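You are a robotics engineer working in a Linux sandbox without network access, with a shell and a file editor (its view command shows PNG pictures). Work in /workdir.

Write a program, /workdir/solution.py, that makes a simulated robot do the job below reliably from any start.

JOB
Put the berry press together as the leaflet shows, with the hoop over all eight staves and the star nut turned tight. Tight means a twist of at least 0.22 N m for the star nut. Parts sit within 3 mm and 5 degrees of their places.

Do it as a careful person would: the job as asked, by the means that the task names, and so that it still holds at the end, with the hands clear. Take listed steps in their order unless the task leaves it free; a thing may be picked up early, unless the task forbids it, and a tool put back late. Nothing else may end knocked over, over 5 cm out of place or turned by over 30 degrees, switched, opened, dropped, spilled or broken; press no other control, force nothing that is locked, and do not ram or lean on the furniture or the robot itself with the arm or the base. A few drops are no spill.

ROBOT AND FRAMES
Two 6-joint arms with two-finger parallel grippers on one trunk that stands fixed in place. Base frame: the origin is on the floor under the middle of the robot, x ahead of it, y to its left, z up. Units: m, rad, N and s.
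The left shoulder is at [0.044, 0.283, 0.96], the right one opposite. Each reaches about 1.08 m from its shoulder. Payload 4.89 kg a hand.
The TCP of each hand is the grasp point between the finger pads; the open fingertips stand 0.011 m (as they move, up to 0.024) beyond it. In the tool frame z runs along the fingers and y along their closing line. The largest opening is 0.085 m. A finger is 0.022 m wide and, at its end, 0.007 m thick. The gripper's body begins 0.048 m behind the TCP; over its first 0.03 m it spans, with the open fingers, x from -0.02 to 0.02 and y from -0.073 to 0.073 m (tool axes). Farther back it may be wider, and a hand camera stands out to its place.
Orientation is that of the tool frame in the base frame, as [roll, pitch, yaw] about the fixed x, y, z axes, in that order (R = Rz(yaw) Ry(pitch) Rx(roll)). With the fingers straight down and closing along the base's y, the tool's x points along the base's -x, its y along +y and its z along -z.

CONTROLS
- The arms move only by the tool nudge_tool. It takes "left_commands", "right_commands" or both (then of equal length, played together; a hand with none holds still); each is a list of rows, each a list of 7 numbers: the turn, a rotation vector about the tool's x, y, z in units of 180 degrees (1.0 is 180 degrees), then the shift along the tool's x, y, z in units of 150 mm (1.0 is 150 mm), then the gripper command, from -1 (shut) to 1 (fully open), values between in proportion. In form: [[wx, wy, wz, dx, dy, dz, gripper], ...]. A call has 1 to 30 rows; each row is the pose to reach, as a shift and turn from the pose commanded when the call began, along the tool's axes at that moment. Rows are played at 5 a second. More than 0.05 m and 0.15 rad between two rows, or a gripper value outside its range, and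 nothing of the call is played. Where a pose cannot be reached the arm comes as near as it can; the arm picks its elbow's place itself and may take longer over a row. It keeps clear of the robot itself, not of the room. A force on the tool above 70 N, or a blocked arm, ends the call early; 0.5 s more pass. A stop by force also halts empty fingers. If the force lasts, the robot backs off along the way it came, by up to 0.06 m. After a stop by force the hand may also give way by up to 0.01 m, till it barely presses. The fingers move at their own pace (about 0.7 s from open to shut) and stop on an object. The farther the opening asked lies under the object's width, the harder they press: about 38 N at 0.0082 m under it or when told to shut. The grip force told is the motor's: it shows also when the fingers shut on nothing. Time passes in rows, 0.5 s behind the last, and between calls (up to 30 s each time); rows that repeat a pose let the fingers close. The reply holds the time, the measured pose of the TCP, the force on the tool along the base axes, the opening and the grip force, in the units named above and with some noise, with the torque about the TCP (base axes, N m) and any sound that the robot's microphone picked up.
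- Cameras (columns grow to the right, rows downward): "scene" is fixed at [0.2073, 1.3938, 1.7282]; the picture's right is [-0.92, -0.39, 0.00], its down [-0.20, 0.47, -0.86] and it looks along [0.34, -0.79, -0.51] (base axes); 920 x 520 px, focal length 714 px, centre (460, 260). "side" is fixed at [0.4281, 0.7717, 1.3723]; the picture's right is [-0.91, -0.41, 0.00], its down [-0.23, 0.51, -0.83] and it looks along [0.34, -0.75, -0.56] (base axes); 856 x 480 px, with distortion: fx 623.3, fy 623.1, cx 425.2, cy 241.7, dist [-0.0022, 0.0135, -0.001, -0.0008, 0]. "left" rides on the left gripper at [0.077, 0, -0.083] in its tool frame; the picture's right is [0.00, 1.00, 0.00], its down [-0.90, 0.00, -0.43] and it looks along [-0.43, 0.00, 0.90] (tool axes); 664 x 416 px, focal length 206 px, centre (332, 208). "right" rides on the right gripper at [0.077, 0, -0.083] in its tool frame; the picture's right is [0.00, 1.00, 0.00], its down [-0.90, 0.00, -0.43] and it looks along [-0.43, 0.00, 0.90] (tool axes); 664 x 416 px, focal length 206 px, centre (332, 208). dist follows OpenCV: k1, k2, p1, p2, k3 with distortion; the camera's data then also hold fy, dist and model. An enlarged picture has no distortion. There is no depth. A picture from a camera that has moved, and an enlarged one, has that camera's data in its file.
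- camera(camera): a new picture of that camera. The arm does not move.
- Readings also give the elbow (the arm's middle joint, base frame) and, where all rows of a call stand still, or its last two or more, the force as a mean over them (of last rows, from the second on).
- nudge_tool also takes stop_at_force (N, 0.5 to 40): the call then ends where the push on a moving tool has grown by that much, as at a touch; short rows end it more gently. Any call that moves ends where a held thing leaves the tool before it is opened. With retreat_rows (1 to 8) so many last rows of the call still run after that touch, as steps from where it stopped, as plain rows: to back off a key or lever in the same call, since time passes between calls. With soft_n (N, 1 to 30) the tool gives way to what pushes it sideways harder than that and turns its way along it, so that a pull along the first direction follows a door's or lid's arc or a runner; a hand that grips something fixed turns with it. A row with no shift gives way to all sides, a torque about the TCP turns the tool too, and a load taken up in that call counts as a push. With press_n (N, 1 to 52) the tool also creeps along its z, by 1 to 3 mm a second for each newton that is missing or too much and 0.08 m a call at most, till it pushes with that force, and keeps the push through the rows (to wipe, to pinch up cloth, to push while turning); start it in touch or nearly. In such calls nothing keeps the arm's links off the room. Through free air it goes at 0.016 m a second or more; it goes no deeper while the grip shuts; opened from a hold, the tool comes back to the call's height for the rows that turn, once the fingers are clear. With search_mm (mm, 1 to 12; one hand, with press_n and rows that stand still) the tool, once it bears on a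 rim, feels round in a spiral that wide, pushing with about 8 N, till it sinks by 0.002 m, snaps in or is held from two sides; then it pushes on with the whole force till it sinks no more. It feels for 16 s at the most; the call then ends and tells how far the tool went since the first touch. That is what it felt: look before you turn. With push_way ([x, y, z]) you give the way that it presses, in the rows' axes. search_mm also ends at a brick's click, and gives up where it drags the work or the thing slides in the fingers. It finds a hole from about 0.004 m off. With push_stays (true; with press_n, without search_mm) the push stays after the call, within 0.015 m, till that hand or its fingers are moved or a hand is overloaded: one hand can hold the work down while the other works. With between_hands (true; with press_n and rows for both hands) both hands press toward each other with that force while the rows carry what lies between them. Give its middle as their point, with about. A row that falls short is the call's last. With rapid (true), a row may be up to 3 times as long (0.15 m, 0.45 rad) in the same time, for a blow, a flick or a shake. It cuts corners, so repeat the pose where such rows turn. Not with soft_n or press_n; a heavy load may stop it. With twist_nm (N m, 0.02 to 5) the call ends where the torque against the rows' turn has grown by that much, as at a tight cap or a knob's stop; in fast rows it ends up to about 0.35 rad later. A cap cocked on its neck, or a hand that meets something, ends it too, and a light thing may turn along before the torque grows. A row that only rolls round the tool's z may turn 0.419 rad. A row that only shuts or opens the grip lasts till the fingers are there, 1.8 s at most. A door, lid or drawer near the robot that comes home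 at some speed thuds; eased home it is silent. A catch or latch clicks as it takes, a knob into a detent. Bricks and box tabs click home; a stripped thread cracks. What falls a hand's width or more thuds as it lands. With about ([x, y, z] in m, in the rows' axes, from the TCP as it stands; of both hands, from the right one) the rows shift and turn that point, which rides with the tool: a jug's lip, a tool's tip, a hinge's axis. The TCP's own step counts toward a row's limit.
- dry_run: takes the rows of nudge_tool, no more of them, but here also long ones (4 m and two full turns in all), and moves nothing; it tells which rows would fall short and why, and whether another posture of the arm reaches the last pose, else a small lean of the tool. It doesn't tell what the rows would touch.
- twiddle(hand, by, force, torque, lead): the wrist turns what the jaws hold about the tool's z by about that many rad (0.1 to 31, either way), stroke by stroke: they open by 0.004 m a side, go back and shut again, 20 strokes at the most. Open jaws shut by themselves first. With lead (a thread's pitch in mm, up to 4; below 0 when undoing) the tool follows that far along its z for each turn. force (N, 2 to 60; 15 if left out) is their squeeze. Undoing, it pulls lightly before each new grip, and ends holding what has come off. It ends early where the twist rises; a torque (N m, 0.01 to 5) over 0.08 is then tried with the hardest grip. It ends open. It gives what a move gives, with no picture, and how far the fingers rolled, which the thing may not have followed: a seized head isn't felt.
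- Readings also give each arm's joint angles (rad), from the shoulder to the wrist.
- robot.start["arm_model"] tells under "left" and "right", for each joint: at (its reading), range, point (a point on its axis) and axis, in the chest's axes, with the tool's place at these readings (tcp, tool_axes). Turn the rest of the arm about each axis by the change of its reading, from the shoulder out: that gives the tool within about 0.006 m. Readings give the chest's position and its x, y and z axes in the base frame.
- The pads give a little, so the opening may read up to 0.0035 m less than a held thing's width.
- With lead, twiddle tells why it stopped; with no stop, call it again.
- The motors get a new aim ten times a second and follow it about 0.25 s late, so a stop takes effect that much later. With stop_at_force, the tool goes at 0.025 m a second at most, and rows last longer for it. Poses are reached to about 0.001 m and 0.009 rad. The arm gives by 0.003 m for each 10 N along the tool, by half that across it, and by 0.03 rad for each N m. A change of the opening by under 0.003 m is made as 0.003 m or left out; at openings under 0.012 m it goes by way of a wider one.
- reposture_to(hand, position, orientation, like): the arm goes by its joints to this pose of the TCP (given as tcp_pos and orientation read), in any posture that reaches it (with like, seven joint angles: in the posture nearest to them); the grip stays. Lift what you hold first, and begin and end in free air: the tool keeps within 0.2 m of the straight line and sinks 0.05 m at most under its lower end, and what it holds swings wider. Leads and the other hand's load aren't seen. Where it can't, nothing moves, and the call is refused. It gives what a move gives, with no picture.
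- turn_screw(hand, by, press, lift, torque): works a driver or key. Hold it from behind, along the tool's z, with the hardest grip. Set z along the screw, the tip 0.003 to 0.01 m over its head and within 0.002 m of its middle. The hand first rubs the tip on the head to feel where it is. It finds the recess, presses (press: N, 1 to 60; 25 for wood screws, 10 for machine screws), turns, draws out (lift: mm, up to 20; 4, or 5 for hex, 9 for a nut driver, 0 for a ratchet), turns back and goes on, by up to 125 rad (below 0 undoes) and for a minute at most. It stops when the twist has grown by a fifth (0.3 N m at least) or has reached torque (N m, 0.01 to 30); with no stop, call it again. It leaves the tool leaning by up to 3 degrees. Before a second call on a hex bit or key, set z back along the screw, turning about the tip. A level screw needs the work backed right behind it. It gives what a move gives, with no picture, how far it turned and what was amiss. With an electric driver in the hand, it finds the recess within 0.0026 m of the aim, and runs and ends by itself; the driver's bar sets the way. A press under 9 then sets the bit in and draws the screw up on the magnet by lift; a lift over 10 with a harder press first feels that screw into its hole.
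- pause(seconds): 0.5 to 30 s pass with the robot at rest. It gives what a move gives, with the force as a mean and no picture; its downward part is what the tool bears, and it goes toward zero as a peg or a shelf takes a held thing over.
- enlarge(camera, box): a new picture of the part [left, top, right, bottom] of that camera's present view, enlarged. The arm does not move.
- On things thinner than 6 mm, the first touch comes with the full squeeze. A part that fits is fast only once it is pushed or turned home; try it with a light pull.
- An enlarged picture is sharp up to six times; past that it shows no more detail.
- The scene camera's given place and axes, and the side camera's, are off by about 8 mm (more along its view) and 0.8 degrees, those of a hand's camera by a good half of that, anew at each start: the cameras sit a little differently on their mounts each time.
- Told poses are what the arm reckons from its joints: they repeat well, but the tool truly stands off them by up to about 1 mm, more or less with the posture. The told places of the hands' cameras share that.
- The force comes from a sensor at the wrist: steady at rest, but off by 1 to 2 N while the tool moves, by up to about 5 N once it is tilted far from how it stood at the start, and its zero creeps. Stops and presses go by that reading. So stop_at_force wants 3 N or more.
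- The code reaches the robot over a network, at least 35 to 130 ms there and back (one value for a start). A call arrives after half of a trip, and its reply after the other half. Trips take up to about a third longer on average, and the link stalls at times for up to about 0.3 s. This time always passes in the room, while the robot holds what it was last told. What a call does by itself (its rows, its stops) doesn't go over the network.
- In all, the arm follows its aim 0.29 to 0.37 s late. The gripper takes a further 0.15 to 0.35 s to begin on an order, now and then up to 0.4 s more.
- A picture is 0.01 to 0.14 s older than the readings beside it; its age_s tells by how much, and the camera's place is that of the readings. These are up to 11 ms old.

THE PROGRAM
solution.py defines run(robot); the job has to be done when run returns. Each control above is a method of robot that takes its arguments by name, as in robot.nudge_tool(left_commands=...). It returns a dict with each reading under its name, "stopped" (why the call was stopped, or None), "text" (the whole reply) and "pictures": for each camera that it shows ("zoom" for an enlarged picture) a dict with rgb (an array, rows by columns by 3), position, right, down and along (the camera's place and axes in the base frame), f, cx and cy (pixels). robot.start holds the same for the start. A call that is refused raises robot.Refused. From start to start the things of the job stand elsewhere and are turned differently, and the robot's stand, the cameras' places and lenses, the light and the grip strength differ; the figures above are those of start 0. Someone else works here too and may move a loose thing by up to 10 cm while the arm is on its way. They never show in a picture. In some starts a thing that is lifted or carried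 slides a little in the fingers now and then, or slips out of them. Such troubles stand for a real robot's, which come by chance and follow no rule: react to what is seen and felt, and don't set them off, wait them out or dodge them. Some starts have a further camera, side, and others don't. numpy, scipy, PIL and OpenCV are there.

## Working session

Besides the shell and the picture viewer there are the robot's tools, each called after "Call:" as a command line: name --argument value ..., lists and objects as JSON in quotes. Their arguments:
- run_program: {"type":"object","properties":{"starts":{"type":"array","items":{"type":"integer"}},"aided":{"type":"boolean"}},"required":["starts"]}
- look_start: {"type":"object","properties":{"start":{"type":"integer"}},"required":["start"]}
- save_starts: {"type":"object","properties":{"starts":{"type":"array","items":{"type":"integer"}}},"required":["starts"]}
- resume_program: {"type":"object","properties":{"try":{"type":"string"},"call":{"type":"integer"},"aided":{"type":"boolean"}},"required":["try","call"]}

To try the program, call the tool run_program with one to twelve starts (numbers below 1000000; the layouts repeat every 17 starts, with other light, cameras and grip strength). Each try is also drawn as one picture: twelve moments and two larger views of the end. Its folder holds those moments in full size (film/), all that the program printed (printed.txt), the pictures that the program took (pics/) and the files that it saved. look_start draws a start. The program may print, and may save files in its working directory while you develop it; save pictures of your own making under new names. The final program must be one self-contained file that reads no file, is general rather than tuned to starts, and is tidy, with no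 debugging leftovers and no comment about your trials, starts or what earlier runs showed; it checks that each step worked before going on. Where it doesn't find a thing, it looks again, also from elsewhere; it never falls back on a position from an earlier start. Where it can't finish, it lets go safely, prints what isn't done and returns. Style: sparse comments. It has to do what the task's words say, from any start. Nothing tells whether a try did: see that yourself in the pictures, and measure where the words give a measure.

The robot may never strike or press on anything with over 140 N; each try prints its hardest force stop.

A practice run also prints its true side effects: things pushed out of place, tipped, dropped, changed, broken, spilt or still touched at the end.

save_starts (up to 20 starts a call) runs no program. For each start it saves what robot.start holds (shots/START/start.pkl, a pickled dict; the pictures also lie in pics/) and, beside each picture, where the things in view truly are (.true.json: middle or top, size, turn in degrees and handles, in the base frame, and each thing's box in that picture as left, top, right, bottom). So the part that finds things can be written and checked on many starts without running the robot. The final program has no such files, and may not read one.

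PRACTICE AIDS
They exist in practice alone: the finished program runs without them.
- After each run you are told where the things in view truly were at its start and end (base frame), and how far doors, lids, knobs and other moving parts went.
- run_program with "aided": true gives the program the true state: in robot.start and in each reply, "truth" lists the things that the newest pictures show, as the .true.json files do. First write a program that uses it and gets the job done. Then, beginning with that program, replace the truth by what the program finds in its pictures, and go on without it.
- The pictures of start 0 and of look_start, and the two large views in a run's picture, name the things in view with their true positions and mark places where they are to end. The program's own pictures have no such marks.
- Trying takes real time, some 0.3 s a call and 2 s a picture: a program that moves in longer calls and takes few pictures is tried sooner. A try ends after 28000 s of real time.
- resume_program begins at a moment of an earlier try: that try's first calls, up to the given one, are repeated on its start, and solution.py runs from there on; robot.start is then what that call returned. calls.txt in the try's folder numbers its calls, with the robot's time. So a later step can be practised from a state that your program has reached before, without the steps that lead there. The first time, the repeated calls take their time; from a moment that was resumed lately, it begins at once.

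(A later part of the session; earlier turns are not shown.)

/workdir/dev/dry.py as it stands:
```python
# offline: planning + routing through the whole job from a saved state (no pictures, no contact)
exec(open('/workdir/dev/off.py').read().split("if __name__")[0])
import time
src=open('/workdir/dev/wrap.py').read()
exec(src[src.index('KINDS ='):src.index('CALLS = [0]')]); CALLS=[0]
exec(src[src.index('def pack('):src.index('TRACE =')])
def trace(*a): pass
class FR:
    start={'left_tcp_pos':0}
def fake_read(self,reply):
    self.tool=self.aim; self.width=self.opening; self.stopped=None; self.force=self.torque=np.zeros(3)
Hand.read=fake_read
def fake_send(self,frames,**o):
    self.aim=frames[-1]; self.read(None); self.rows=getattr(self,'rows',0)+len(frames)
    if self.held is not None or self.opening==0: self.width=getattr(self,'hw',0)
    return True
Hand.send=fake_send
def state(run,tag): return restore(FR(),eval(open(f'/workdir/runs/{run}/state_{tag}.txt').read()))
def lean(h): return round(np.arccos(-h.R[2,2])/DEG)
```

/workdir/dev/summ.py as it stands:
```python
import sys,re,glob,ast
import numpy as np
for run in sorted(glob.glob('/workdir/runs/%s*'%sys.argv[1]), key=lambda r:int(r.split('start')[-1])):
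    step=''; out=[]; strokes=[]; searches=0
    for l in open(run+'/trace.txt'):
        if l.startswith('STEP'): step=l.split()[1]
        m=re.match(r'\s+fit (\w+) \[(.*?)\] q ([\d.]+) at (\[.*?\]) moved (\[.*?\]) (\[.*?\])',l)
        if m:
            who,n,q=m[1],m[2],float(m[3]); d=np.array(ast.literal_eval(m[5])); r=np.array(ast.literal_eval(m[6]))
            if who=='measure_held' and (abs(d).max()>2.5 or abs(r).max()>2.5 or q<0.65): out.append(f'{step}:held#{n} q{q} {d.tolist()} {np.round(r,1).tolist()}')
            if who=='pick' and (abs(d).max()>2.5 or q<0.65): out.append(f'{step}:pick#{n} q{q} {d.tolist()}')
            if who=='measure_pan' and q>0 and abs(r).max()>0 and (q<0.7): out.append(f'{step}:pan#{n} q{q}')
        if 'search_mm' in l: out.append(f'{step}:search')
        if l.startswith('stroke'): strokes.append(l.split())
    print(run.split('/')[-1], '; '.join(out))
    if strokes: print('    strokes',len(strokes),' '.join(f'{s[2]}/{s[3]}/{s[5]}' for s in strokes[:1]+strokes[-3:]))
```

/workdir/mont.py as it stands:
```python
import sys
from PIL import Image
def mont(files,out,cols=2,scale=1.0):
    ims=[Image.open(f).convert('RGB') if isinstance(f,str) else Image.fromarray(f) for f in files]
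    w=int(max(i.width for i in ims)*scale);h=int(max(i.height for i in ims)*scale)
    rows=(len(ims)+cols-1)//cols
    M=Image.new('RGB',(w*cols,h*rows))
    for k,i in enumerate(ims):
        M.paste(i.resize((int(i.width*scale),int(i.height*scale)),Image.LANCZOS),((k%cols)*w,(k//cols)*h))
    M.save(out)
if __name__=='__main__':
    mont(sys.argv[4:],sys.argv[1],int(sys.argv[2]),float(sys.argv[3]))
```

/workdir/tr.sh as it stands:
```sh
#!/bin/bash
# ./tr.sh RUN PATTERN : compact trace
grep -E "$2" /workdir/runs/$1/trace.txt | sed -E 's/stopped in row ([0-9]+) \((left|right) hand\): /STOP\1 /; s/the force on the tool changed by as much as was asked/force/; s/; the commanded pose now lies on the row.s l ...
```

Call:
run_program --starts '[1,2,6,10,13,14,15,16,18,19,20,21]'

```text
start 1: the program ran to its end; ended at 876 s after 495 calls; force stops 0; side effects: none; picture: runs/017_start1/film.png
truly, at the start (base frame, m): oak stave middle [0.617, 0.29, 0.79], turned -90.0 degrees; oak stave middle [0.663, 0.29, 0.79], turned -90.0 degrees; oak stave middle [0.709, 0.29, 0.79], turned -90.0 degrees; oak stave middle [0.755, 0.29, 0.79], turned -90.0 degrees; oak stave middle [0.617, 0.22, 0.79], turned -90.0 degrees; oak stave middle [0.663, 0.22, 0.79], turned -90.0 degrees; oak stave middle [0.709, 0.22, 0.79], turned -90.0 degrees; oak stave middle [0.755, 0.22, 0.79], turned -90.0 degrees; drain plate middle [0.668, 0.477, 0.751], turned -107.0 degrees; basket hoop middle [0.731, -0.212, 0.75], turned -17.0 degrees; pressing plate middle [0.928, 0.319, 0.771], turned -71.0 degrees; oak block middle [0.558, -0.292, 0.75], turned 95.0 degrees; oak block middle [0.541, -0.102, 0.75], turned 96.0 degrees; thrust collar middle [0.619, -0.37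, 0.748], turned -83.0 degrees; star nut middle [0.69, -0.4, 0.752], turned -104.0 degrees; press pan middle [0.705, 0.05, 0.839], turned -90.0 degrees
truly, at the end (base frame, m): oak stave middle [0.756, 0.01, 0.825], turned 45.0 degrees; oak stave middle [0.772, 0.05, 0.825], turned -90.0 degrees; oak stave middle [0.716, -0.006, 0.825], turned 0.0 degrees; oak stave middle [0.755, 0.09, 0.825], turned -45.0 degrees; oak stave middle [0.716, 0.106, 0.825], turned 0.0 degrees; oak stave middle [0.676, 0.011, 0.825], turned -45.0 degrees; oak stave middle [0.676, 0.09, 0.825], turned 45.0 degrees; oak stave middle [0.66, 0.05, 0.825], turned -90.0 degrees; drain plate middle [0.716, 0.049, 0.791], turned -147.0 degrees; basket hoop middle [0.715, 0.05, 0.864], turned 5.0 degrees; pressing plate middle [0.716, 0.05, 0.833], turned -88.0 degrees; oak block middle [0.716, 0.05, 0.894], turned 125.0 degrees; oak block middle [0.716, 0.05, 0.874], turned 106.0 degrees; thrust collar middle [0.716, 0.05, 0.912], turned -44.0 degrees; star nut middle [0.716, 0.05, 0.932], turned 14.0 degrees
the hoop slipped out of the fingers; trying again
done

start 2: the program ran to its end; ended at 916 s after 493 calls; force stops 0; side effects: none; picture: runs/017_start2/film.png
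truly, at the start (base frame, m): oak stave middle [0.767, 0.24, 0.79], turned -90.0 degrees; oak stave middle [0.813, 0.24, 0.79], turned -90.0 degrees; oak stave middle [0.859, 0.24, 0.79], turned -90.0 degrees; oak stave middle [0.905, 0.24, 0.79], turned -90.0 degrees; oak stave middle [0.767, 0.17, 0.79], turned -90.0 degrees; oak stave middle [0.813, 0.17, 0.79], turned -90.0 degrees; oak stave middle [0.859, 0.17, 0.79], turned -90.0 degrees; oak stave middle [0.905, 0.17, 0.79], turned -90.0 degrees; drain plate middle [0.762, 0.36, 0.751], turned -178.0 degrees; basket hoop middle [0.918, -0.192, 0.75], turned -108.0 degrees; pressing plate middle [1.027, 0.342, 0.771], turned -79.0 degrees; oak block middle [0.749, -0.371, 0.75], turned 75.0 degrees; oak block middle [0.709, -0.248, 0.75], turned 42.0 degrees; thrust collar middle [0.992, -0.328, 0.748], turned 134.0 degrees; star nut middle [0.719, -0.15, 0.752], turned 132.0 degrees
truly, at the end (base frame, m): oak stave middle [0.906, 0.04, 0.825], turned -45.0 degrees; oak stave middle [0.922, 0.001, 0.825], turned -90.0 degrees; oak stave middle [0.866, -0.056, 0.825], turned 0.0 degrees; oak stave middle [0.866, 0.056, 0.825], turned 0.0 degrees; oak stave middle [0.906, -0.039, 0.825], turned -135.0 degrees; oak stave middle [0.826, -0.039, 0.825], turned -45.0 degrees; oak stave middle [0.826, 0.04, 0.825], turned 45.0 degrees; oak stave middle [0.81, 0.001, 0.825], turned -90.0 degrees; drain plate middle [0.866, 0.0, 0.791], turned 152.0 degrees; basket hoop middle [0.866, 0.0, 0.864], turned -77.0 degrees; pressing plate middle [0.865, 0.0, 0.833], turned -95.0 degrees; oak block middle [0.866, 0.0, 0.894], turned 105.0 degrees; oak block middle [0.865, 0.0, 0.874], turned 62.0 degrees; thrust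 collar middle [0.865, 0.0, 0.912], turned 154.0 degrees; star nut middle [0.866, 0.0, 0.932], turned 169.0 degrees
done

start 6: the program ran to its end; ended at 952 s after 528 calls; force stops 0; side effects: none; picture: runs/017_start6/film.png
truly, at the start (base frame, m): oak stave middle [0.717, 0.34, 0.79], turned -90.0 degrees; oak stave middle [0.763, 0.34, 0.79], turned -90.0 degrees; oak stave middle [0.809, 0.34, 0.79], turned -90.0 degrees; oak stave middle [0.855, 0.34, 0.79], turned -90.0 degrees; oak stave middle [0.717, 0.27, 0.79], turned -90.0 degrees; oak stave middle [0.763, 0.27, 0.79], turned -90.0 degrees; oak stave middle [0.809, 0.27, 0.79], turned -90.0 degrees; oak stave middle [0.855, 0.27, 0.79], turned -90.0 degrees; drain plate middle [0.763, 0.505, 0.751], turned -176.0 degrees; basket hoop middle [0.755, -0.098, 0.75], turned -79.0 degrees; pressing plate middle [0.953, 0.399, 0.771], turned -1.0 degrees; oak block middle [0.647, 0.055, 0.75], turned 145.0 degrees; oak block middle [0.668, -0.303, 0.75], turned -34.0 degrees; thrust collar middle [0.658, -0.227, 0.748], turned -110.0 degrees; star nut middle [0.962, -0.38, 0.752], turned 173.0 degrees; press pan middle [0.805, 0.1, 0.839], turned -90.0 degrees
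truly, at the end (base frame, m): oak stave middle [0.856, 0.06, 0.825], turned 45.0 degrees; oak stave middle [0.856, 0.14, 0.825], turned -45.0 degrees; oak stave middle [0.816, 0.044, 0.825], turned 0.0 degrees; oak stave middle [0.872, 0.1, 0.825], turned -90.0 degrees; oak stave middle [0.816, 0.156, 0.825], turned 0.0 degrees; oak stave middle [0.776, 0.061, 0.825], turned -45.0 degrees; oak stave middle [0.776, 0.139, 0.825], turned 45.0 degrees; oak stave middle [0.76, 0.1, 0.825], turned -90.0 degrees; drain plate middle [0.816, 0.1, 0.791], turned 150.0 degrees; basket hoop middle [0.815, 0.1, 0.864], turned -69.0 degrees; pressing plate middle [0.815, 0.1, 0.833], turned -24.0 degrees; oak block middle [0.815, 0.1, 0.894], turned 155.0 degrees; oak block middle [0.815, 0.1, 0.874], turned 39.0 degrees; thrust collar middle [0.817, 0.1, 0.912], turned -90.0 degrees; star nut middle [0.816, 0.1, 0.932], turned -142.0 degrees
done

start 10: the program ran to its end; ended at 906 s after 512 calls; force stops 0; side effects: none; picture: runs/017_start10/film.png
truly, at the start (base frame, m): oak stave middle [0.767, 0.29, 0.79], turned -90.0 degrees; oak stave middle [0.813, 0.29, 0.79], turned -90.0 degrees; oak stave middle [0.859, 0.29, 0.79], turned -90.0 degrees; oak stave middle [0.905, 0.29, 0.79], turned -90.0 degrees; oak stave middle [0.767, 0.22, 0.79], turned -90.0 degrees; oak stave middle [0.813, 0.22, 0.79], turned -90.0 degrees; oak stave middle [0.859, 0.22, 0.79], turned -90.0 degrees; oak stave middle [0.905, 0.22, 0.79], turned -90.0 degrees; drain plate middle [0.81, 0.42, 0.751], turned -99.0 degrees; basket hoop middle [0.907, -0.185, 0.75], turned -99.0 degrees; pressing plate middle [0.976, 0.456, 0.771], turned -65.0 degrees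; oak block middle [0.7, 0.082, 0.75], turned 0.0 degrees; oak block middle [0.681, -0.177, 0.75], turned 108.0 degrees; thrust collar middle [0.773, -0.101, 0.748], turned 102.0 degrees; star nut middle [0.77, -0.266, 0.752], turned 22.0 degrees
truly, at the end (base frame, m): oak stave middle [0.922, 0.05, 0.825], turned -90.0 degrees; oak stave middle [0.905, 0.01, 0.825], turned 45.0 degrees; oak stave middle [0.866, -0.006, 0.825], turned 0.0 degrees; oak stave middle [0.905, 0.089, 0.825], turned -45.0 degrees; oak stave middle [0.866, 0.106, 0.825], turned 0.0 degrees; oak stave middle [0.826, 0.01, 0.825], turned -45.0 degrees; oak stave middle [0.81, 0.05, 0.825], turned -90.0 degrees; oak stave middle [0.827, 0.09, 0.825], turned 45.0 degrees; drain plate middle [0.866, 0.05, 0.791], turned -131.0 degrees; basket hoop middle [0.866, 0.05, 0.864], turned -90.0 degrees; pressing plate middle [0.866, 0.05, 0.833], turned -89.0 degrees; oak block middle [0.866, 0.049, 0.894], turned -3.0 degrees; oak block middle [0.866, 0.05, 0.874], turned 116.0 degrees; thrust collar middle [0.866, 0.049, 0.912], turned 112.0 degrees; star nut middle [0.866, 0.05, 0.932], turned 58.0 degrees
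done

start 13: the program ran to its end; ended at 200 s after 94 calls; force stops 0; side effects: stave1 is still touched; picture: runs/017_start13/film.png
truly, at the start (base frame, m): oak stave middle [0.717, 0.29, 0.79], turned -90.0 degrees; oak stave middle [0.763, 0.29, 0.79], turned -90.0 degrees; oak stave middle [0.809, 0.29, 0.79], turned -90.0 degrees; oak stave middle [0.855, 0.29, 0.79], turned -90.0 degrees; oak stave middle [0.717, 0.22, 0.79], turned -90.0 degrees; oak stave middle [0.763, 0.22, 0.79], turned -90.0 degrees; oak stave middle [0.809, 0.22, 0.79], turned -90.0 degrees; oak stave middle [0.855, 0.22, 0.79], turned -90.0 degrees; drain plate middle [0.688, 0.417, 0.751], turned -40.0 degrees; basket hoop middle [0.898, -0.209, 0.75], turned -112.0 degrees; pressing plate middle [0.954, 0.219, 0.771], turned -10.0 degrees; oak block middle [0.655, 0.045, 0.75], turned 107.0 degrees; oak block middle [0.697, -0.169, 0.75], turned 18.0 degrees; thrust collar middle [0.705, -0.283, 0.748], turned 81.0 degrees; star nut middle [0.752, -0.401, 0.752], turned -53.0 degrees; press pan middle [0.805, 0.05, 0.839], turned -90.0 degrees
truly, at the end (base frame, m): oak stave middle [0.856, 0.009, 0.825], turned 45.0 degrees; oak stave middle [0.763, 0.29, 0.79], turned -90.0 degrees; oak stave middle [0.809, 0.29, 0.79], turned -90.0 degrees; oak stave middle [0.855, 0.29, 0.79], turned -90.0 degrees; oak stave middle [0.717, 0.22, 0.79], turned -90.0 degrees; oak stave middle [0.763, 0.22, 0.79], turned -90.0 degrees; oak stave middle [0.809, 0.22, 0.79], turned -90.0 degrees; oak stave middle [0.855, 0.22, 0.79], turned -90.0 degrees; drain plate middle [0.816, 0.05, 0.791], turned -76.0 degrees; basket hoop middle [0.898, -0.209,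 0.75], turned -112.0 degrees; pressing plate middle [0.954, 0.219, 0.771], turned -10.0 degrees; oak block middle [0.655, 0.045, 0.75], turned 107.0 degrees; oak block middle [0.697, -0.169, 0.75], turned 18.0 degrees; thrust collar middle [0.705, -0.283, 0.748], turned 81.0 degrees; star nut middle [0.752, -0.401, 0.752], turned -53.0 degrees; press pan middle [0.805, 0.05, 0.839], turned -90.0 degrees
the drain plate slipped out of the fingers; trying again
the oak stave would not go down to its seat; trying again
Traceback (most recent call last):
  File "solution.py", line 1147, in set_part
    self.lower(hand, mouth, level)
    ~~~~~~~~~~^^^^^^^^^^^^^^^^^^^^
  File "solution.py", line 1102, in lower
    raise Mishap(f'the {hand.held.kind.name} would not go down to its seat')
<run_path>.Mishap: the oak stave would not go down to its seat

start 14: the program ran to its end; ended at 499 s after 280 calls; force stops 0; side effects: press block2 is still touched; picture: runs/017_start14/film.png
truly, at the start (base frame, m): oak stave middle [0.717, 0.29, 0.79], turned -90.0 degrees; oak stave middle [0.763, 0.29, 0.79], turned -90.0 degrees; oak stave middle [0.809, 0.29, 0.79], turned -90.0 degrees; oak stave middle [0.855, 0.29, 0.79], turned -90.0 degrees; oak stave middle [0.717, 0.22, 0.79], turned -90.0 degrees; oak stave middle [0.763, 0.22, 0.79], turned -90.0 degrees; oak stave middle [0.809, 0.22, 0.79], turned -90.0 degrees; oak stave middle [0.855, 0.22, 0.79], turned -90.0 degrees; drain plate middle [0.646, 0.209, 0.751], turned 94.0 degrees; basket hoop middle [0.862, -0.143, 0.75], turned -101.0 degrees; pressing plate middle [0.752, 0.422, 0.771], turned -153.0 degrees; oak block middle [0.654, -0.158, 0.75], turned 129.0 degrees; oak block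 middle [0.664, -0.294, 0.75], turned -25.0 degrees; thrust collar middle [0.73, -0.171, 0.748], turned -97.0 degrees; star nut middle [0.79, -0.284, 0.752], turned 169.0 degrees; press pan middle [0.805, 0.05, 0.839], turned -90.0 degrees
truly, at the end (base frame, m): oak stave middle [0.816, -0.006, 0.825], turned 0.0 degrees; oak stave middle [0.856, 0.09, 0.825], turned -45.0 degrees; oak stave middle [0.872, 0.05, 0.825], turned -90.0 degrees; oak stave middle [0.855, 0.01, 0.825], turned 45.0 degrees; oak stave middle [0.816, 0.106, 0.825], turned 0.0 degrees; oak stave middle [0.776, 0.011, 0.825], turned -45.0 degrees; oak stave middle [0.777, 0.089, 0.825], turned 45.0 degrees; oak stave middle [0.76, 0.05, 0.825], turned -90.0 degrees; drain plate middle [0.816, 0.051, 0.791], turned 91.0 degrees; basket hoop middle [0.815, 0.05, 0.864], turned -92.0 degrees; pressing plate middle [0.816, 0.05, 0.833], turned -179.0 degrees; oak block middle [0.816, 0.051, 0.874], turned 146.0 degrees; oak block middle [0.815, 0.05, 0.894], turned 4.0 degrees; thrust collar middle [0.73, -0.171, 0.748], turned -97.0 degrees; star nut middle [0.79, -0.284, 0.752], turned 169.0 degrees; press pan middle [0.805, 0.05, 0.839], turned -90.0 degrees
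the oak block would not go down to its seat; trying again
Traceback (most recent call last):
  File "solution.py", line 1147, in set_part
    self.lower(hand, mouth, level)
    ~~~~~~~~~~^^^^^^^^^^^^^^^^^^^^
  File "solution.py", line 1102, in lower
    raise Mishap(f'the {hand.held.kind.name} would not go down to its seat')
<run_path>.Mishap: the oak block would not go down to its seat

start 15: the program ran to its end; ended at 951 s after 522 calls; force stops 0; side effects: none; picture: runs/017_start15/film.png
truly, at the start (base frame, m): oak stave middle [0.717, 0.34, 0.79], turned -90.0 degrees; oak stave middle [0.763, 0.34, 0.79], turned -90.0 degrees; oak stave middle [0.809, 0.34, 0.79], turned -90.0 degrees; oak stave middle [0.855, 0.34, 0.79], turned -90.0 degrees; oak stave middle [0.717, 0.27, 0.79], turned -90.0 degrees; oak stave middle [0.763, 0.27, 0.79], turned -90.0 degrees; oak stave middle [0.809, 0.27, 0.79], turned -90.0 degrees; oak stave middle [0.855, 0.27, 0.79], turned -90.0 degrees; drain plate middle [0.692, 0.494, 0.751], turned 92.0 degrees; basket hoop middle [0.782, -0.109, 0.75], turned -136.0 degrees; pressing plate middle [0.949, 0.424, 0.771], turned -13.0 degrees; oak block middle [0.639, -0.334, 0.75], turned 55.0 degrees; oak block middle [0.628, -0.212, 0.75], turned -77.0 degrees; thrust collar middle [0.633, -0.065, 0.748], turned -37.0 degrees; star nut middle [0.751, -0.309, 0.752], turned -50.0 degrees
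truly, at the end (base frame, m): oak stave middle [0.816, 0.044, 0.825], turned 0.0 degrees; oak stave middle [0.855, 0.14, 0.825], turned -45.0 degrees; oak stave middle [0.872, 0.1, 0.825], turned -90.0 degrees; oak stave middle [0.856, 0.06, 0.825], turned 45.0 degrees; oak stave middle [0.816, 0.156, 0.825], turned 0.0 degrees; oak stave middle [0.776, 0.06, 0.825], turned -45.0 degrees; oak stave middle [0.776, 0.139, 0.825], turned 45.0 degrees; oak stave middle [0.76, 0.1, 0.825], turned -90.0 degrees; drain plate middle [0.815, 0.1, 0.791], turned 58.0 degrees; basket hoop middle [0.816, 0.1, 0.864], turned -125.0 degrees; pressing plate middle [0.816, 0.1, 0.833], turned -33.0 degrees; oak block middle [0.816, 0.1, 0.894], turned 84.0 degrees; oak block middle [0.816, 0.1, 0.874], turned -58.0 degrees; thrust collar middle [0.816, 0.1, 0.912], turned -28.0 degrees; star nut middle [0.816, 0.1, 0.932], turned 40.0 degrees
done

start 16: the program ran to its end; ended at 869 s after 464 calls; force stops 0; side effects: none; picture: runs/017_start16/film.png
truly, at the start (base frame, m): oak stave middle [0.667, 0.24, 0.79], turned -90.0 degrees; oak stave middle [0.713, 0.24, 0.79], turned -90.0 degrees; oak stave middle [0.759, 0.24, 0.79], turned -90.0 degrees; oak stave middle [0.805, 0.24, 0.79], turned -90.0 degrees; oak stave middle [0.667, 0.17, 0.79], turned -90.0 degrees; oak stave middle [0.713, 0.17, 0.79], turned -90.0 degrees; oak stave middle [0.759, 0.17, 0.79], turned -90.0 degrees; oak stave middle [0.805, 0.17, 0.79], turned -90.0 degrees; drain plate middle [0.591, 0.249, 0.751], turned 8.0 degrees; basket hoop middle [0.827, -0.188, 0.75], turned -167.0 degrees; pressing plate middle [0.877, 0.479, 0.771], turned 75.0 degrees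; oak block middle [0.674, -0.25, 0.75], turned 125.0 degrees; oak block middle [0.651, -0.165, 0.75], turned 152.0 degrees; thrust collar middle [0.641, -0.379, 0.748], turned -152.0 degrees; star nut middle [0.971, -0.316, 0.752], turned 23.0 degrees; press pan middle [0.755, 0.0, 0.839], turned -90.0 degrees
truly, at the end (base frame, m): oak stave middle [0.766, -0.056, 0.825], turned 0.0 degrees; oak stave middle [0.806, 0.039, 0.825], turned -45.0 degrees; oak stave middle [0.806, -0.04, 0.825], turned 45.0 degrees; oak stave middle [0.822, 0.0, 0.825], turned -90.0 degrees; oak stave middle [0.726, -0.04, 0.825], turned -45.0 degrees; oak stave middle [0.766, 0.056, 0.825], turned 0.0 degrees; oak stave middle [0.726, 0.04, 0.825], turned 45.0 degrees; oak stave middle [0.71, 0.0, 0.825], turned -90.0 degrees; drain plate middle [0.767, 0.0, 0.791], turned -11.0 degrees; basket hoop middle [0.765, 0.0, 0.864], turned -146.0 degrees; pressing plate middle [0.766, 0.0, 0.833], turned 46.0 degrees; oak block middle [0.766, 0.001, 0.894], turned 144.0 degrees; oak block middle [0.765, 0.0, 0.874], turned -168.0 degrees; thrust collar middle [0.766, 0.001, 0.912], turned -122.0 degrees; star nut middle [0.766, 0.0, 0.932], turned 114.0 degrees
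done

start 18: the program ran to its end; ended at 853 s after 477 calls; force stops 0; side effects: none; picture: runs/017_start18/film.png
truly, at the start (base frame, m): oak stave middle [0.617, 0.29, 0.79], turned -90.0 degrees; oak stave middle [0.663, 0.29, 0.79], turned -90.0 degrees; oak stave middle [0.709, 0.29, 0.79], turned -90.0 degrees; oak stave middle [0.755, 0.29, 0.79], turned -90.0 degrees; oak stave middle [0.617, 0.22, 0.79], turned -90.0 degrees; oak stave middle [0.663, 0.22, 0.79], turned -90.0 degrees; oak stave middle [0.709, 0.22, 0.79], turned -90.0 degrees; oak stave middle [0.755, 0.22, 0.79], turned -90.0 degrees; drain plate middle [0.668, 0.477, 0.751], turned -107.0 degrees; basket hoop middle [0.731, -0.212, 0.75], turned -17.0 degrees; pressing plate middle [0.928, 0.319, 0.771], turned -71.0 degrees; oak block middle [0.558, -0.292, 0.75], turned 95.0 degrees; oak block middle [0.541, -0.102, 0.75], turned 96.0 degrees; thrust collar middle [0.619, -0.37, 0.748], turned -83.0 degrees; star nut middle [0.69, -0.4, 0.752], turned -104.0 degrees; press pan middle [0.705, 0.05, 0.839], turned -90.0 degrees
truly, at the end (base frame, m): oak stave middle [0.756, 0.011, 0.825], turned 45.0 degrees; oak stave middle [0.772, 0.051, 0.825], turned -90.0 degrees; oak stave middle [0.716, -0.006, 0.825], turned 0.0 degrees; oak stave middle [0.755, 0.09, 0.825], turned -45.0 degrees; oak stave middle [0.716, 0.106, 0.825], turned 0.0 degrees; oak stave middle [0.676, 0.011, 0.825], turned -45.0 degrees; oak stave middle [0.676, 0.09, 0.825], turned 45.0 degrees; oak stave middle [0.66, 0.051, 0.825], turned -90.0 degrees; drain plate middle [0.716, 0.05, 0.791], turned -141.0 degrees; basket hoop middle [0.716, 0.05, 0.864], turned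 3.0 degrees; pressing plate middle [0.716, 0.05, 0.833], turned -88.0 degrees; oak block middle [0.717, 0.05, 0.894], turned 126.0 degrees; oak block middle [0.716, 0.05, 0.874], turned 106.0 degrees; thrust collar middle [0.716, 0.05, 0.912], turned -44.0 degrees; star nut middle [0.716, 0.05, 0.932], turned 15.0 degrees
the drain plate slipped out of the fingers; trying again
done

start 19: the program ran to its end; ended at 974 s after 557 calls; force stops 0; side effects: none; picture: runs/017_start19/film.png
truly, at the start (base frame, m): oak stave middle [0.767, 0.24, 0.79], turned -90.0 degrees; oak stave middle [0.813, 0.24, 0.79], turned -90.0 degrees; oak stave middle [0.859, 0.24, 0.79], turned -90.0 degrees; oak stave middle [0.905, 0.24, 0.79], turned -90.0 degrees; oak stave middle [0.767, 0.17, 0.79], turned -90.0 degrees; oak stave middle [0.813, 0.17, 0.79], turned -90.0 degrees; oak stave middle [0.859, 0.17, 0.79], turned -90.0 degrees; oak stave middle [0.905, 0.17, 0.79], turned -90.0 degrees; drain plate middle [0.763, 0.36, 0.751], turned -178.0 degrees; basket hoop middle [0.918, -0.192, 0.75], turned -108.0 degrees; pressing plate middle [1.027, 0.342, 0.771], turned -79.0 degrees; oak block middle [0.749, -0.371, 0.75], turned 75.0 degrees; oak block middle [0.708, -0.248, 0.75], turned 42.0 degrees; thrust collar middle [0.992, -0.329, 0.748], turned 134.0 degrees; star nut middle [0.719, -0.15, 0.752], turned 132.0 degrees; press pan middle [0.855, 0.0, 0.839], turned -90.0 degrees
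truly, at the end (base frame, m): oak stave middle [0.906, 0.04, 0.825], turned -45.0 degrees; oak stave middle [0.922, 0.0, 0.825], turned -90.0 degrees; oak stave middle [0.866, 0.056, 0.825], turned 0.0 degrees; oak stave middle [0.866, -0.056, 0.825], turned 0.0 degrees; oak stave middle [0.906, -0.04, 0.825], turned -135.0 degrees; oak stave middle [0.827, -0.04, 0.825], turned -45.0 degrees; oak stave middle [0.826, 0.04, 0.825], turned 45.0 degrees; oak stave middle [0.81, 0.0, 0.825], turned -90.0 degrees; drain plate middle [0.866, 0.0, 0.791], turned 151.0 degrees; basket hoop middle [0.866, -0.001, 0.864], turned -87.0 degrees; pressing plate middle [0.867, -0.001, 0.833], turned -89.0 degrees; oak block middle [0.866, 0.0, 0.894], turned 105.0 degrees; oak block middle [0.866, -0.001, 0.874], turned 62.0 degrees; thrust collar middle [0.866, 0.0, 0.912], turned 153.0 degrees; star nut middle [0.866, 0.0, 0.932], turned 151.0 degrees
done

start 20: the program ran to its end; ended at 906 s after 502 calls; force stops 0; side effects: none; picture: runs/017_start20/film.png
truly, at the start (base frame, m): oak stave middle [0.567, 0.39, 0.79], turned -90.0 degrees; oak stave middle [0.613, 0.39, 0.79], turned -90.0 degrees; oak stave middle [0.659, 0.39, 0.79], turned -90.0 degrees; oak stave middle [0.705, 0.39, 0.79], turned -90.0 degrees; oak stave middle [0.567, 0.32, 0.79], turned -90.0 degrees; oak stave middle [0.613, 0.32, 0.79], turned -90.0 degrees; oak stave middle [0.659, 0.32, 0.79], turned -90.0 degrees; oak stave middle [0.705, 0.32, 0.79], turned -90.0 degrees; drain plate middle [0.539, 0.524, 0.751], turned -37.0 degrees; basket hoop middle [0.698, -0.096, 0.75], turned 145.0 degrees; pressing plate middle [0.706, 0.583, 0.771], turned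 18.0 degrees; oak block middle [0.481, -0.17, 0.75], turned -97.0 degrees; oak block middle [0.522, -0.357, 0.75], turned 127.0 degrees; thrust collar middle [0.679, -0.232, 0.748], turned -93.0 degrees; star nut middle [0.682, -0.328, 0.752], turned 71.0 degrees; press pan middle [0.655, 0.15, 0.839], turned -90.0 degrees
truly, at the end (base frame, m): oak stave middle [0.666, 0.094, 0.825], turned 0.0 degrees; oak stave middle [0.722, 0.15, 0.825], turned -90.0 degrees; oak stave middle [0.705, 0.19, 0.825], turned -45.0 degrees; oak stave middle [0.706, 0.11, 0.825], turned 45.0 degrees; oak stave middle [0.626, 0.111, 0.825], turned 135.0 degrees; oak stave middle [0.666, 0.206, 0.825], turned 180.0 degrees; oak stave middle [0.626, 0.189, 0.825], turned 45.0 degrees; oak stave middle [0.61, 0.15, 0.825], turned -90.0 degrees; drain plate middle [0.667, 0.15, 0.791], turned -33.0 degrees; basket hoop middle [0.666, 0.15, 0.864], turned 166.0 degrees; pressing plate middle [0.666, 0.15, 0.833], turned -32.0 degrees; oak block middle [0.666, 0.15, 0.874], turned -77.0 degrees; oak block middle [0.666, 0.15, 0.894], turned -173.0 degrees; thrust collar middle [0.666, 0.15, 0.912], turned -63.0 degrees; star nut middle [0.666, 0.15, 0.932], turned -164.0 degrees
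the drain plate was no longer where it had been seen; trying again
done

start 21: the program ran to its end; ended at 895 s after 502 calls; force stops 0; side effects: none; picture: runs/017_start21/film.png
truly, at the start (base frame, m): oak stave middle [0.617, 0.24, 0.79], turned -90.0 degrees; oak stave middle [0.663, 0.24, 0.79], turned -90.0 degrees; oak stave middle [0.709, 0.24, 0.79], turned -90.0 degrees; oak stave middle [0.755, 0.24, 0.79], turned -90.0 degrees; oak stave middle [0.617, 0.17, 0.79], turned -90.0 degrees; oak stave middle [0.663, 0.17, 0.79], turned -90.0 degrees; oak stave middle [0.709, 0.17, 0.79], turned -90.0 degrees; oak stave middle [0.755, 0.17, 0.79], turned -90.0 degrees; drain plate middle [0.601, 0.373, 0.751], turned -44.0 degrees; basket hoop middle [0.774, -0.221, 0.75], turned 99.0 degrees; pressing plate middle [0.79, 0.356, 0.771], turned 86.0 degrees; oak block middle [0.54, -0.04, 0.75], turned 60.0 degrees; oak block middle [0.546, -0.235, 0.75], turned 98.0 degrees; thrust collar middle [0.621, -0.13, 0.748], turned 168.0 degrees; star nut middle [0.639, -0.34, 0.752], turned 143.0 degrees; press pan middle [0.705, 0.0, 0.839], turned -90.0 degrees
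truly, at the end (base frame, m): oak stave middle [0.772, 0.0, 0.825], turned -90.0 degrees; oak stave middle [0.755, -0.04, 0.825], turned 45.0 degrees; oak stave middle [0.716, -0.056, 0.825], turned 0.0 degrees; oak stave middle [0.756, 0.04, 0.825], turned -45.0 degrees; oak stave middle [0.716, 0.056, 0.825], turned 0.0 degrees; oak stave middle [0.676, -0.039, 0.825], turned -45.0 degrees; oak stave middle [0.676, 0.039, 0.825], turned 45.0 degrees; oak stave middle [0.66, 0.0, 0.825], turned -90.0 degrees; drain plate middle [0.717, 0.0, 0.791], turned -74.0 degrees; basket hoop middle [0.716, 0.001, 0.864], turned 120.0 degrees; pressing plate middle [0.716, 0.0, 0.833], turned 48.0 degrees; oak block middle [0.716, 0.001, 0.894], turned 50.0 degrees; oak block middle [0.716, 0.0, 0.874], turned 107.0 degrees; thrust collar middle [0.716, 0.0, 0.912], turned 167.0 degrees; star nut middle [0.716, 0.0, 0.932], turned -158.0 degrees
done
```

```bash
cd /workdir
python3 dev/summ.py 017 | cut -c1-330; grep -h -B1 SLIP runs/017*/trace.txt | cut -c1-130; ./tr.sh 017_start13 "." 200 | tail -19;  ./tr.sh 017_start14 "." 200 | sed -n '/STEP 12/,$p' | tail -n +8 | head -9
```

```text
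017_start1 10:search; 10:search
    strokes 14 9.5/0.02/180 0.2/0.04/180 -0.1/0.14/28 -0.1/0.41/33
017_start2 
    strokes 19 10.0/0.02/120 1.1/-0.02/120 0.6/0.05/120 0.1/0.39/28
017_start6 
    strokes 20 9.4/0.04/120 -0.3/0.04/120 -0.7/0.24/35 -0.4/0.4/8
017_start10 
    strokes 19 9.7/0.07/120 0.6/0.06/120 -0.1/0.1/120 0.1/0.36/25
017_start13 1:search; 1:search; 1:search
017_start14 12:held#77 q0.42 [0.6, -0.3, 0.1] [-0.1, -1.5, -0.0]; 12:held#79 q0.53 [-3.4, -0.8, 0.9] [0.1, -0.3, -0.0]; 12:search; 12:held#80 q0.6 [-1.0, -0.2, -0.6] [-0.2, -4.1, -0.0]; 12:search; 12:search
017_start15 
    strokes 20 9.5/0.04/120 0.2/0.03/120 -0.1/0.17/30 0.0/0.31/5
017_start16 
    strokes 15 9.4/0.02/180 0.1/0.21/35 0.2/0.26/10 0.1/0.36/13
017_start18 7:held#55 q0.88 [0.1, -0.5, -2.9] [-0.2, -0.1, 0.0]
    strokes 13 9.5/0.01/180 1.1/0.03/180 0.4/0.05/180 0.1/0.42/30
017_start19 10:search
    strokes 24 9.6/0.01/120 -0.0/0.24/8 -0.1/0.1/13 -0.1/0.56/15
017_start20 0:pick#20 q0.06 [1.9, -1.5, 0.2]
    strokes 14 9.6/0.06/180 0.2/0.0/180 0.2/0.02/33 0.1/0.41/10
017_start21 14:pick#88 q0.61 [0.3, 1.3, -0.3]
    strokes 17 9.3/0.03/180 0.3/0.24/15 0.0/0.27/18 0.1/0.47/20
200 r attempt/set_part t 350.1 n 17 at [727.3, -128.1, 998.1] err [-2.4, -120.9, 20.2] [-0.39, -0.01, -9.34] F [0.0, -1.5, -1.7] T
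SLIP hoop [722.1, -69.0, 969.9] time: 350.1
--
47 l set_part/pick t 80.8 n 5 at [678.7, 413.9, 801.1] err [-0.3, -0.5, -0.3] [-0.07, -0.0, 0.06] F [0.9, 0.3, -0.4] T [-0.03, 0.0
SLIP drain plate [687.5, 415.4, 769.8] time: 80.8
--
48 l set_part/pick t 83.6 n 5 at [659.9, 474.0, 802.7] err [0.5, -0.1, 0.7] [-0.04, 0.05, -0.21] F [0.1, -0.2, 1.1] T [-0.01, 0.1,
SLIP drain plate [668.0, 476.9, 771.3] time: 83.6
75 l attempt/set_part t 133.2 n 24 at [857.1,-1.1,905.2] err [-0.5,0.5,0.3] [-0.19,-0.06,0.02] F [-0.7,0.1,0.5] T [-0.05,-0.06,-0.02] w 8.0 
 fit measure_held [29] q 0.72 at [862.0,3.1,812.1] moved [0.2,-0.1,1.7] [-0.04,0.11,0.0]
 fit measure_pan [30] q 0.95 at [815.5,49.5,738.8] moved [-0.2,-0.2,-0.4] [0.0,0.0,0.0]
 fit measure_pan [30] q 0.90 at [815.5,49.6,738.7] moved [0.0,0.1,-0.1] [0.0,0.0,-0.05]
78 l attempt/set_part t 135.1 n 5 at [850.0,5.5,893.3] err [-0.1,-0.2,0.6] [-0.22,0.12,-0.04] F [-0.9,-1.0,2.3] T [-0.13,0.08,0.01] w 8.0 
79 l set_part/lower t 137.9 n 11 at [849.7,4.9,880.1] err [-0.4,-0.8,0.9] [-0.3,0.2,-0.04] F [-0.9,-0.5,1.1] T [-0.13,0.11,0.01] w 8.0 {'saf': 7} 
80 l set_part/lower t 139.0 n 2 at [849.7,4.8,877.6] err [-0.4,-0.9,2.7] [-0.14,0.04,-0.04] F [-0.7,0.3,5.5] T [-0.08,0.12,0.01] w 8.0 {'saf': 7} 
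81 l set_part/lower t 141.0 n 10 at [850.0,5.7,877.3] err [0.3,0.9,8.5] [-0.12,-0.37,0.03] F [0.4,0.2,1.5] T [-0.05,0.0,0.02] w 8.0 {'saf': 7} STOP7 force NOT OK 
 fit measure_held [31] q 0.85 at [854.7,9.3,786.1] moved [-0.3,-0.8,1.9] [-0.39,0.22,0.0]
83 l set_part/lower t 158.3 n 3 at [849.0,6.2,876.2] err [-1.0,0.5,-1.1] [0.13,-0.27,-0.63] F [2.7,0.9,7.9] T [-0.01,-0.16,0.12] w 8.0 {'press_n': 8,'search_mm': 2} went: [-0.0011,0.0009,-0.0008]
84 l set_part/lower t 159.4 n 2 at [849.0,6.2,876.2] err [-0.0,0.0,2.4] [0.11,0.03,0.52] F [1.6,1.7,11.6] T [0.08,-0.05,0.04] w 8.0 {'saf': 7} 
85 l set_part/lower t 161.4 n 11 at [849.0,6.0,876.2] err [0.0,-0.2,9.4] [0.27,-0.13,0.0] F [2.7,1.0,1.5] T [-0.04,-0.23,-0.02] w 8.0 {'saf': 7} STOP7 force NOT OK 
 fit measure_held [32] q 0.84 at [854.2,9.5,785.5] moved [0.5,-0.7,0.4] [-0.34,-0.39,-0.0]
87 l set_part/lower t 178.7 n 3 at [847.3,7.0,875.0] err [-1.7,1.0,-1.2] [-0.41,-0.08,-0.32] F [4.7,-0.9,8.6] T [-0.19,-0.31,0.12] w 8.4 {'press_n': 8,'search_mm': 3} went: [-0.0015,0.0009,-0.0013]
88 l set_part/lower t 180.7 n 10 at [847.5,7.1,875.1] err [0.2,0.1,8.7] [-0.22,-0.06,0.51] F [3.4,-1.6,1.3] T [-0.24,-0.18,0.01] w 8.0 {'saf': 7} STOP7 force NOT OK 
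 fit measure_held [33] q 0.78 at [853.8,9.1,785.4] moved [1.1,0.2,1.0] [0.01,-0.89,-0.0]
90 l set_part/lower t 198.0 n 3 at [852.0,4.6,872.4] err [4.5,-2.5,-2.7] [0.97,0.79,-1.22] F [-1.5,3.2,7.5] T [0.28,0.1,0.12] w 8.4 {'press_n': 8,'search_mm': 4} went: [0.005,-0.0028,-0.0026]
91 l set_part/lower t 199.9 n 9 at [851.8,4.3,872.4] err [-0.2,-0.3,7.1] [0.4,0.22,0.2] F [-0.8,2.0,2.1] T [0.17,0.2,0.13] w 8.0 {'saf': 7} STOP7 force NOT OK 
 fit measure_held [34] q 0.73 at [855.4,9.3,784.0] moved [-1.6,-0.2,1.3] [-0.16,1.05,-0.0]
260 r set_part/pick t 449.6 n 5 at [658.6,-294.2,794.9] err [0.3,0.9,-0.9] [0.18,-0.14,0.01] F [-0.1,0.2,0.0] T [-0.07,-0.02,-0.07] w 49.6 
261 r attempt/set_part t 454.3 n 20 at [812.6,48.1,975.8] err [1.3,0.3,-1.1] [-0.07,-0.05,-0.16] F [-0.1,-0.6,0.8] T [0.01,0.03,-0.02] w 49.6 
 fit measure_held [77] q 0.42 at [818.0,49.6,950.3] moved [0.6,-0.3,0.1] [-0.14,-1.48,-0.0]
 fit measure_pan [78] q 1.00 at [816.3,49.2,740.1] moved [0.3,-0.3,-0.2] [0.0,0.0,0.0]
 fit measure_pan [78] q 0.96 at [816.3,49.2,740.2] moved [0.1,0.0,0.1] [0.0,0.0,-0.0]
264 r attempt/set_part t 455.8 n 3 at [811.6,47.7,966.8] err [-0.0,-0.1,0.0] [-0.02,0.47,-0.13] F [-0.2,-0.2,0.1] T [0.0,-0.01,-0.03] w 49.6 
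265 r set_part/lower t 458.4 n 10 at [811.7,47.9,954.5] err [0.1,0.1,0.7] [0.02,0.36,-0.13] F [0.3,-0.6,0.7] T [0.0,0.1,0.02] w 49.6 {'saf': 7} 
266 r set_part/lower t 461.1 n 10 at [811.9,48.0,915.3] err [0.3,0.2,2.7] [0.11,0.09,-0.18] F [-0.4,-0.4,4.4] T [0.04,-0.05,0.0] w 49.6 {'saf': 7} 
267 r set_part/lower t 463.2 n 11 at [811.9,47.8,915.1] err [0.0,-0.2,8.8] [0.26,-0.27,0.03] F [-0.2,0.2,1.6] T [-0.07,0.05,-0.02] w 49.6 {'saf': 7} STOP8 force NOT OK 
```

```bash
cd /workdir && python3 dev/off.py 017_start13 "[28,29,31]" 3 0.8 && cp /tmp/m.png /tmp/m1.png && python3 dev/off.py 017_start14 "[76,77,79]" 3 0.8 && python3 -c "
import cv2,numpy as np
cv2.imwrite('/tmp/m.png',np.vstack([cv2.imread('/tmp/m1.png'),cv2.imread('/tmp/m.png')]))"; ./tr.sh 017_start13 "fit|pick" 130 | sed -n '1,5p;15,22p'
```

```text
 fit find_pan [2] q 0.97 at [816.3,50.1,744.5] moved [1.5,-0.6,-5.5] [0.0,0.0,0.0]
 fit calibrate [4,5,6,7,8] q 0.93 at [815.5,49.7,738.9] moved [-0.8,-0.5,-5.4] [0.0,0.0,0.0]
 fit calibrate [4,5,6,7,8] q 0.94 at [815.4,49.6,738.6] moved [-0.0,-0.0,-0.4] [0.0,0.0,-0.23]
 fit find_staves [9,10,11] q 0.85 at [716.3,219.8,743.4] moved [-0.9,0.4,-0.2] [0.0,0.0,0.53]
 fit find_staves [9,10,11] q 0.81 at [762.4,289.5,743.5] moved [-0.7,0.1,-0.1] [0.0,0.0,0.04]
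 fit pick [20] q 0.82 at [687.6,415.9,740.0] moved [0.3,-0.3,0.1] [0.0,0.0,0.0]
44 l set_part/pick t 74.7 n 3 at [678.7,413.9,796.3] err [-0.3,-0.5,-0.1] [-0.07,-0.0,0.06] F [1.5,0.2,0.4] T [-0.02,0.19,0.03] w 
45 l set_part/pick t 76.7 n 7 at [678.9,414.1,771.3] err [-0.1,-0.3,-0.1] [-0.07,-0.0,0.06] F [0.8,0.0,0.2] T [0.0,0.11,0.02] w 40
46 l pick/jaws t 79.0 n 5 at [678.9,414.1,771.3] err [-0.1,-0.3,-0.1] [-0.03,0.0,-0.02] F [0.8,-0.2,0.3] T [0.04,0.1,0.04] w 24.0 
47 l set_part/pick t 80.8 n 5 at [678.7,413.9,801.1] err [-0.3,-0.5,-0.3] [-0.07,-0.0,0.06] F [0.9,0.3,-0.4] T [-0.03,0.06,0.0] w 
52 l set_part/pick t 85.1 n 6 at [678.1,414.0,816.5] err [-0.6,0.6,0.2] [-0.14,-0.13,-0.01] F [0.8,0.2,0.4] T [-0.02,0.12,0.01] w 
 fit pick [24] q 0.85 at [687.7,414.8,739.9] moved [0.4,-0.3,-0.0] [0.0,0.0,0.0]
54 l set_part/pick t 86.5 n 3 at [678.9,413.3,796.1] err [-0.2,0.1,-0.2] [-0.16,-0.02,-0.07] F [1.0,0.0,0.3] T [0.0,0.13,0.04] w 3
```

View /tmp/m.png

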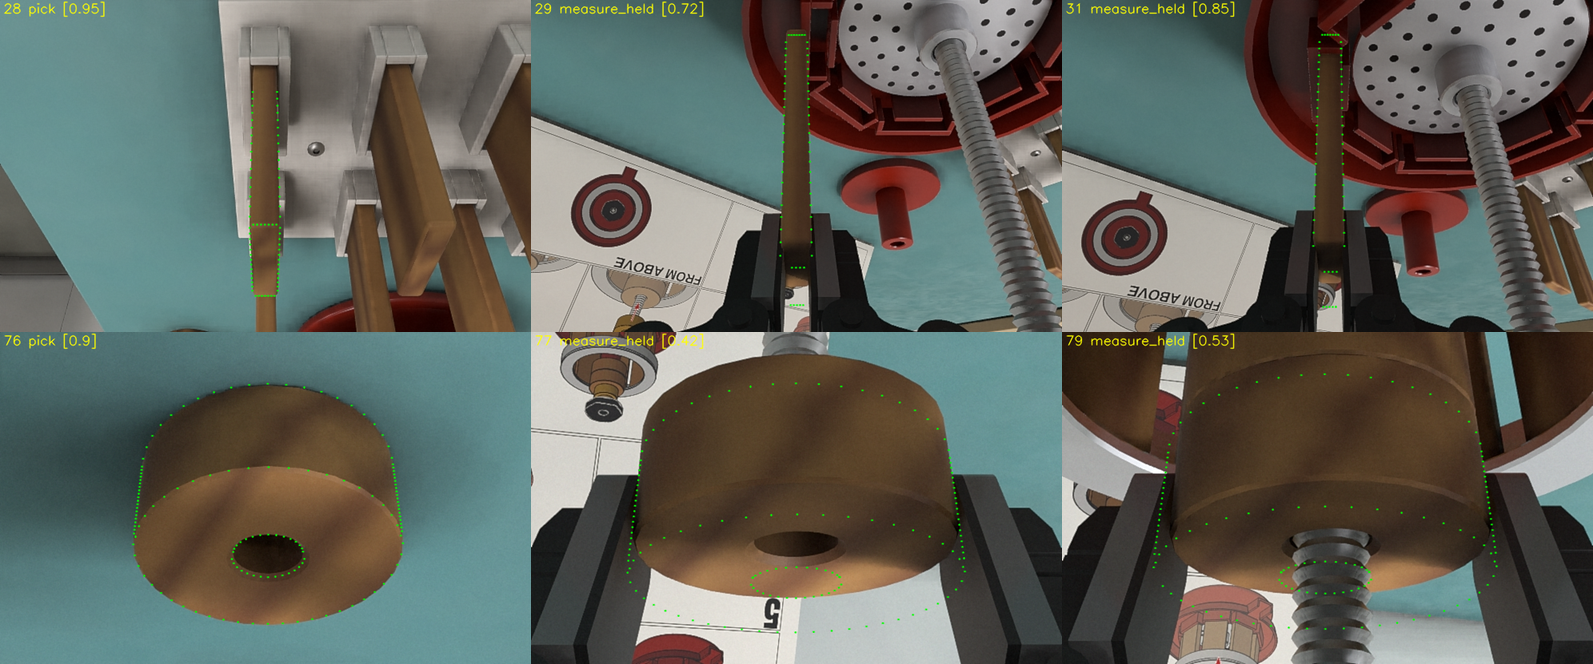

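```bash
cd /workdir && for s in 19 21 20 16; do echo "== $s"; grep -E "^stroke|   twist" runs/017_start$s/trace.txt | awk '/twist/{printf "%s:%s ", $2,$3} /^stroke/{if($2>9)print "| "$0; }' | grep -v " 1[28]0 5" | tail -5 | cut -c1-220; done; grep -h "^stroke [05] " runs/017*/trace.txt | awk '{printf $7" "}';  ./tr.sh 017_start19 "screw_down|tighten" 170 | tail -15
```

```text
== 19
28:0.38 | stroke 19 -0.1 0.11 0.9 28 53.3
30:0.31 33:0.3 35:0.51 | stroke 20 -0.2 0.29 0.9 35 52.5
8:0.54 | stroke 21 -0.0 0.24 0.65 8 52.5
10:0.2 13:0.73 | stroke 22 -0.1 0.1 0.64 13 52.0
15:0.8 | stroke 23 -0.1 0.56 0.61 15 52.0
== 21
3:0.08 13:0.1 15:0.15 18:0.11 20:0.15 23:0.14 25:0.24 28:0.16 30:0.32 33:0.17 35:0.37 | stroke 12 0.1 0.23 0.7 35 51.9
8:0.36 10:0.31 13:0.56 | stroke 13 0.2 0.29 0.88 13 51.9
15:0.67 | stroke 14 0.3 0.24 0.93 15 52.3
18:0.57 | stroke 15 0.0 0.27 0.88 18 53.0
20:0.52 | stroke 16 0.1 0.47 0.89 20 53.4
== 20
3:0.04 13:0.13 15:0.08 25:0.17 28:0.26 30:0.21 33:0.41 | stroke 12 0.2 0.02 0.93 33 51.9
5:0.31 8:0.2 10:0.41 | stroke 13 0.1 0.41 0.79 10 52.4
== 16
3:0.07 13:0.17 15:0.16 18:0.11 20:0.19 23:0.17 25:0.27 28:0.23 30:0.33 33:0.33 35:0.39 | stroke 12 0.1 0.21 0.85 35 52.5
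8:0.35 10:0.54 | stroke 13 0.2 0.26 0.67 10 52.0
13:0.56 | stroke 14 0.1 0.36 0.65 13 52.5
51.8 51.8 53.7 53.7 52.8 52.5 52.8 52.8 52.4 52.0 53.3 53.3 52.2 52.2 53.2 53.2 53.0 53.0 53.6 53.1 533 r screw_down/swing t 939.4 n 5 at [865.8,-4.5,951.6] err [0.2,-0.2,0.7] [-0.26,-0.35,-0.9] F [-0.7,-0.2,2.0] T [-0.08,-0.06,-0.06] w 60.3 
534 r set_part/screw_down t 940.5 n 2 at [865.6,-3.7,949.0] err [-0.1,0.2,-1.1] [-0.13,0.03,-0.34] F [-1.2,-0.3,2.0] T [-0.07,-0.12,-0.09] w 60.3 
535 r screw_down/jaws t 942.6 n 5 at [865.4,-4.0,949.0] err [-0.3,-0.1,-1.1] [0.11,0.18,-0.03] F [-3.2,-2.1,2.1] T [-0.06,0.37,-0.07] w 52.5 
536 r tighten/swing t 943.8 n 2 at [865.3,-4.0,949.0] err [-0.2,-0.1,-1.1] [0.12,0.17,0.75] F [-4.6,-2.2,3.0] T [-0.36,0.27,0.49] w 52.5 
 fit screw_down [113] q 0.65 at [865.9,0.4,920.0] moved [0.0,0.1,1.3] [-0.0,-0.0,0.02]
541 r set_part/screw_down t 949.3 n 2 at [865.2,-3.8,950.2] err [-0.3,0.1,-0.1] [0.06,0.18,0.0] F [-0.4,-0.7,1.8] T [0.0,-0.01,-0.03] w 60.3 
542 r screw_down/jaws t 951.5 n 5 at [865.2,-3.9,950.4] err [-0.3,0.0,0.1] [0.06,0.18,0.0] F [-3.1,-1.1,3.3] T [-0.32,0.38,0.14] w 52.0 
543 r tighten/swing t 952.5 n 2 at [865.0,-3.9,950.3] err [-0.3,-0.0,0.1] [0.11,0.07,0.85] F [5.5,1.6,2.3] T [0.16,-0.16,0.16] w 52.0 
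544 r tighten/swing t 953.6 n 2 at [864.9,-3.9,950.3] err [0.1,-0.1,0.0] [0.11,-0.02,0.27] F [-0.5,-1.2,3.6] T [-0.28,0.33,0.69] w 52.0 
 fit screw_down [114] q 0.64 at [865.8,0.4,920.0] moved [0.0,0.2,-0.1] [0.0,0.0,0.52]
549 r set_part/screw_down t 959.2 n 2 at [864.7,-3.7,950.4] err [-0.5,0.1,0.2] [-0.2,-0.04,0.35] F [-0.6,-0.6,2.0] T [-0.07,-0.03,-0.05] w 60.3 
550 r screw_down/jaws t 961.5 n 5 at [864.7,-3.8,950.4] err [-0.5,0.0,0.2] [-0.2,-0.04,0.35] F [-3.9,-2.4,3.6] T [-0.15,0.11,0.26] w 52.0 
551 r tighten/swing t 962.7 n 2 at [864.9,-3.6,950.3] err [-0.1,0.2,0.1] [-0.12,-0.16,1.49] F [-0.9,-1.5,4.0] T [-0.26,0.28,0.75] w 52.0 
 fit screw_down [115] q 0.61 at [866.1,0.4,920.0] moved [0.1,-0.0,-0.1] [0.0,-0.0,-0.09]
556 r set_part/screw_down t 968.8 n 4 at [864.5,-3.6,989.6] err [-0.3,-0.0,-0.7] [0.0,-0.0,-0.0] F [-0.1,-0.7,1.5] T [0.0,0.06,-0.03] w 60.3 
```

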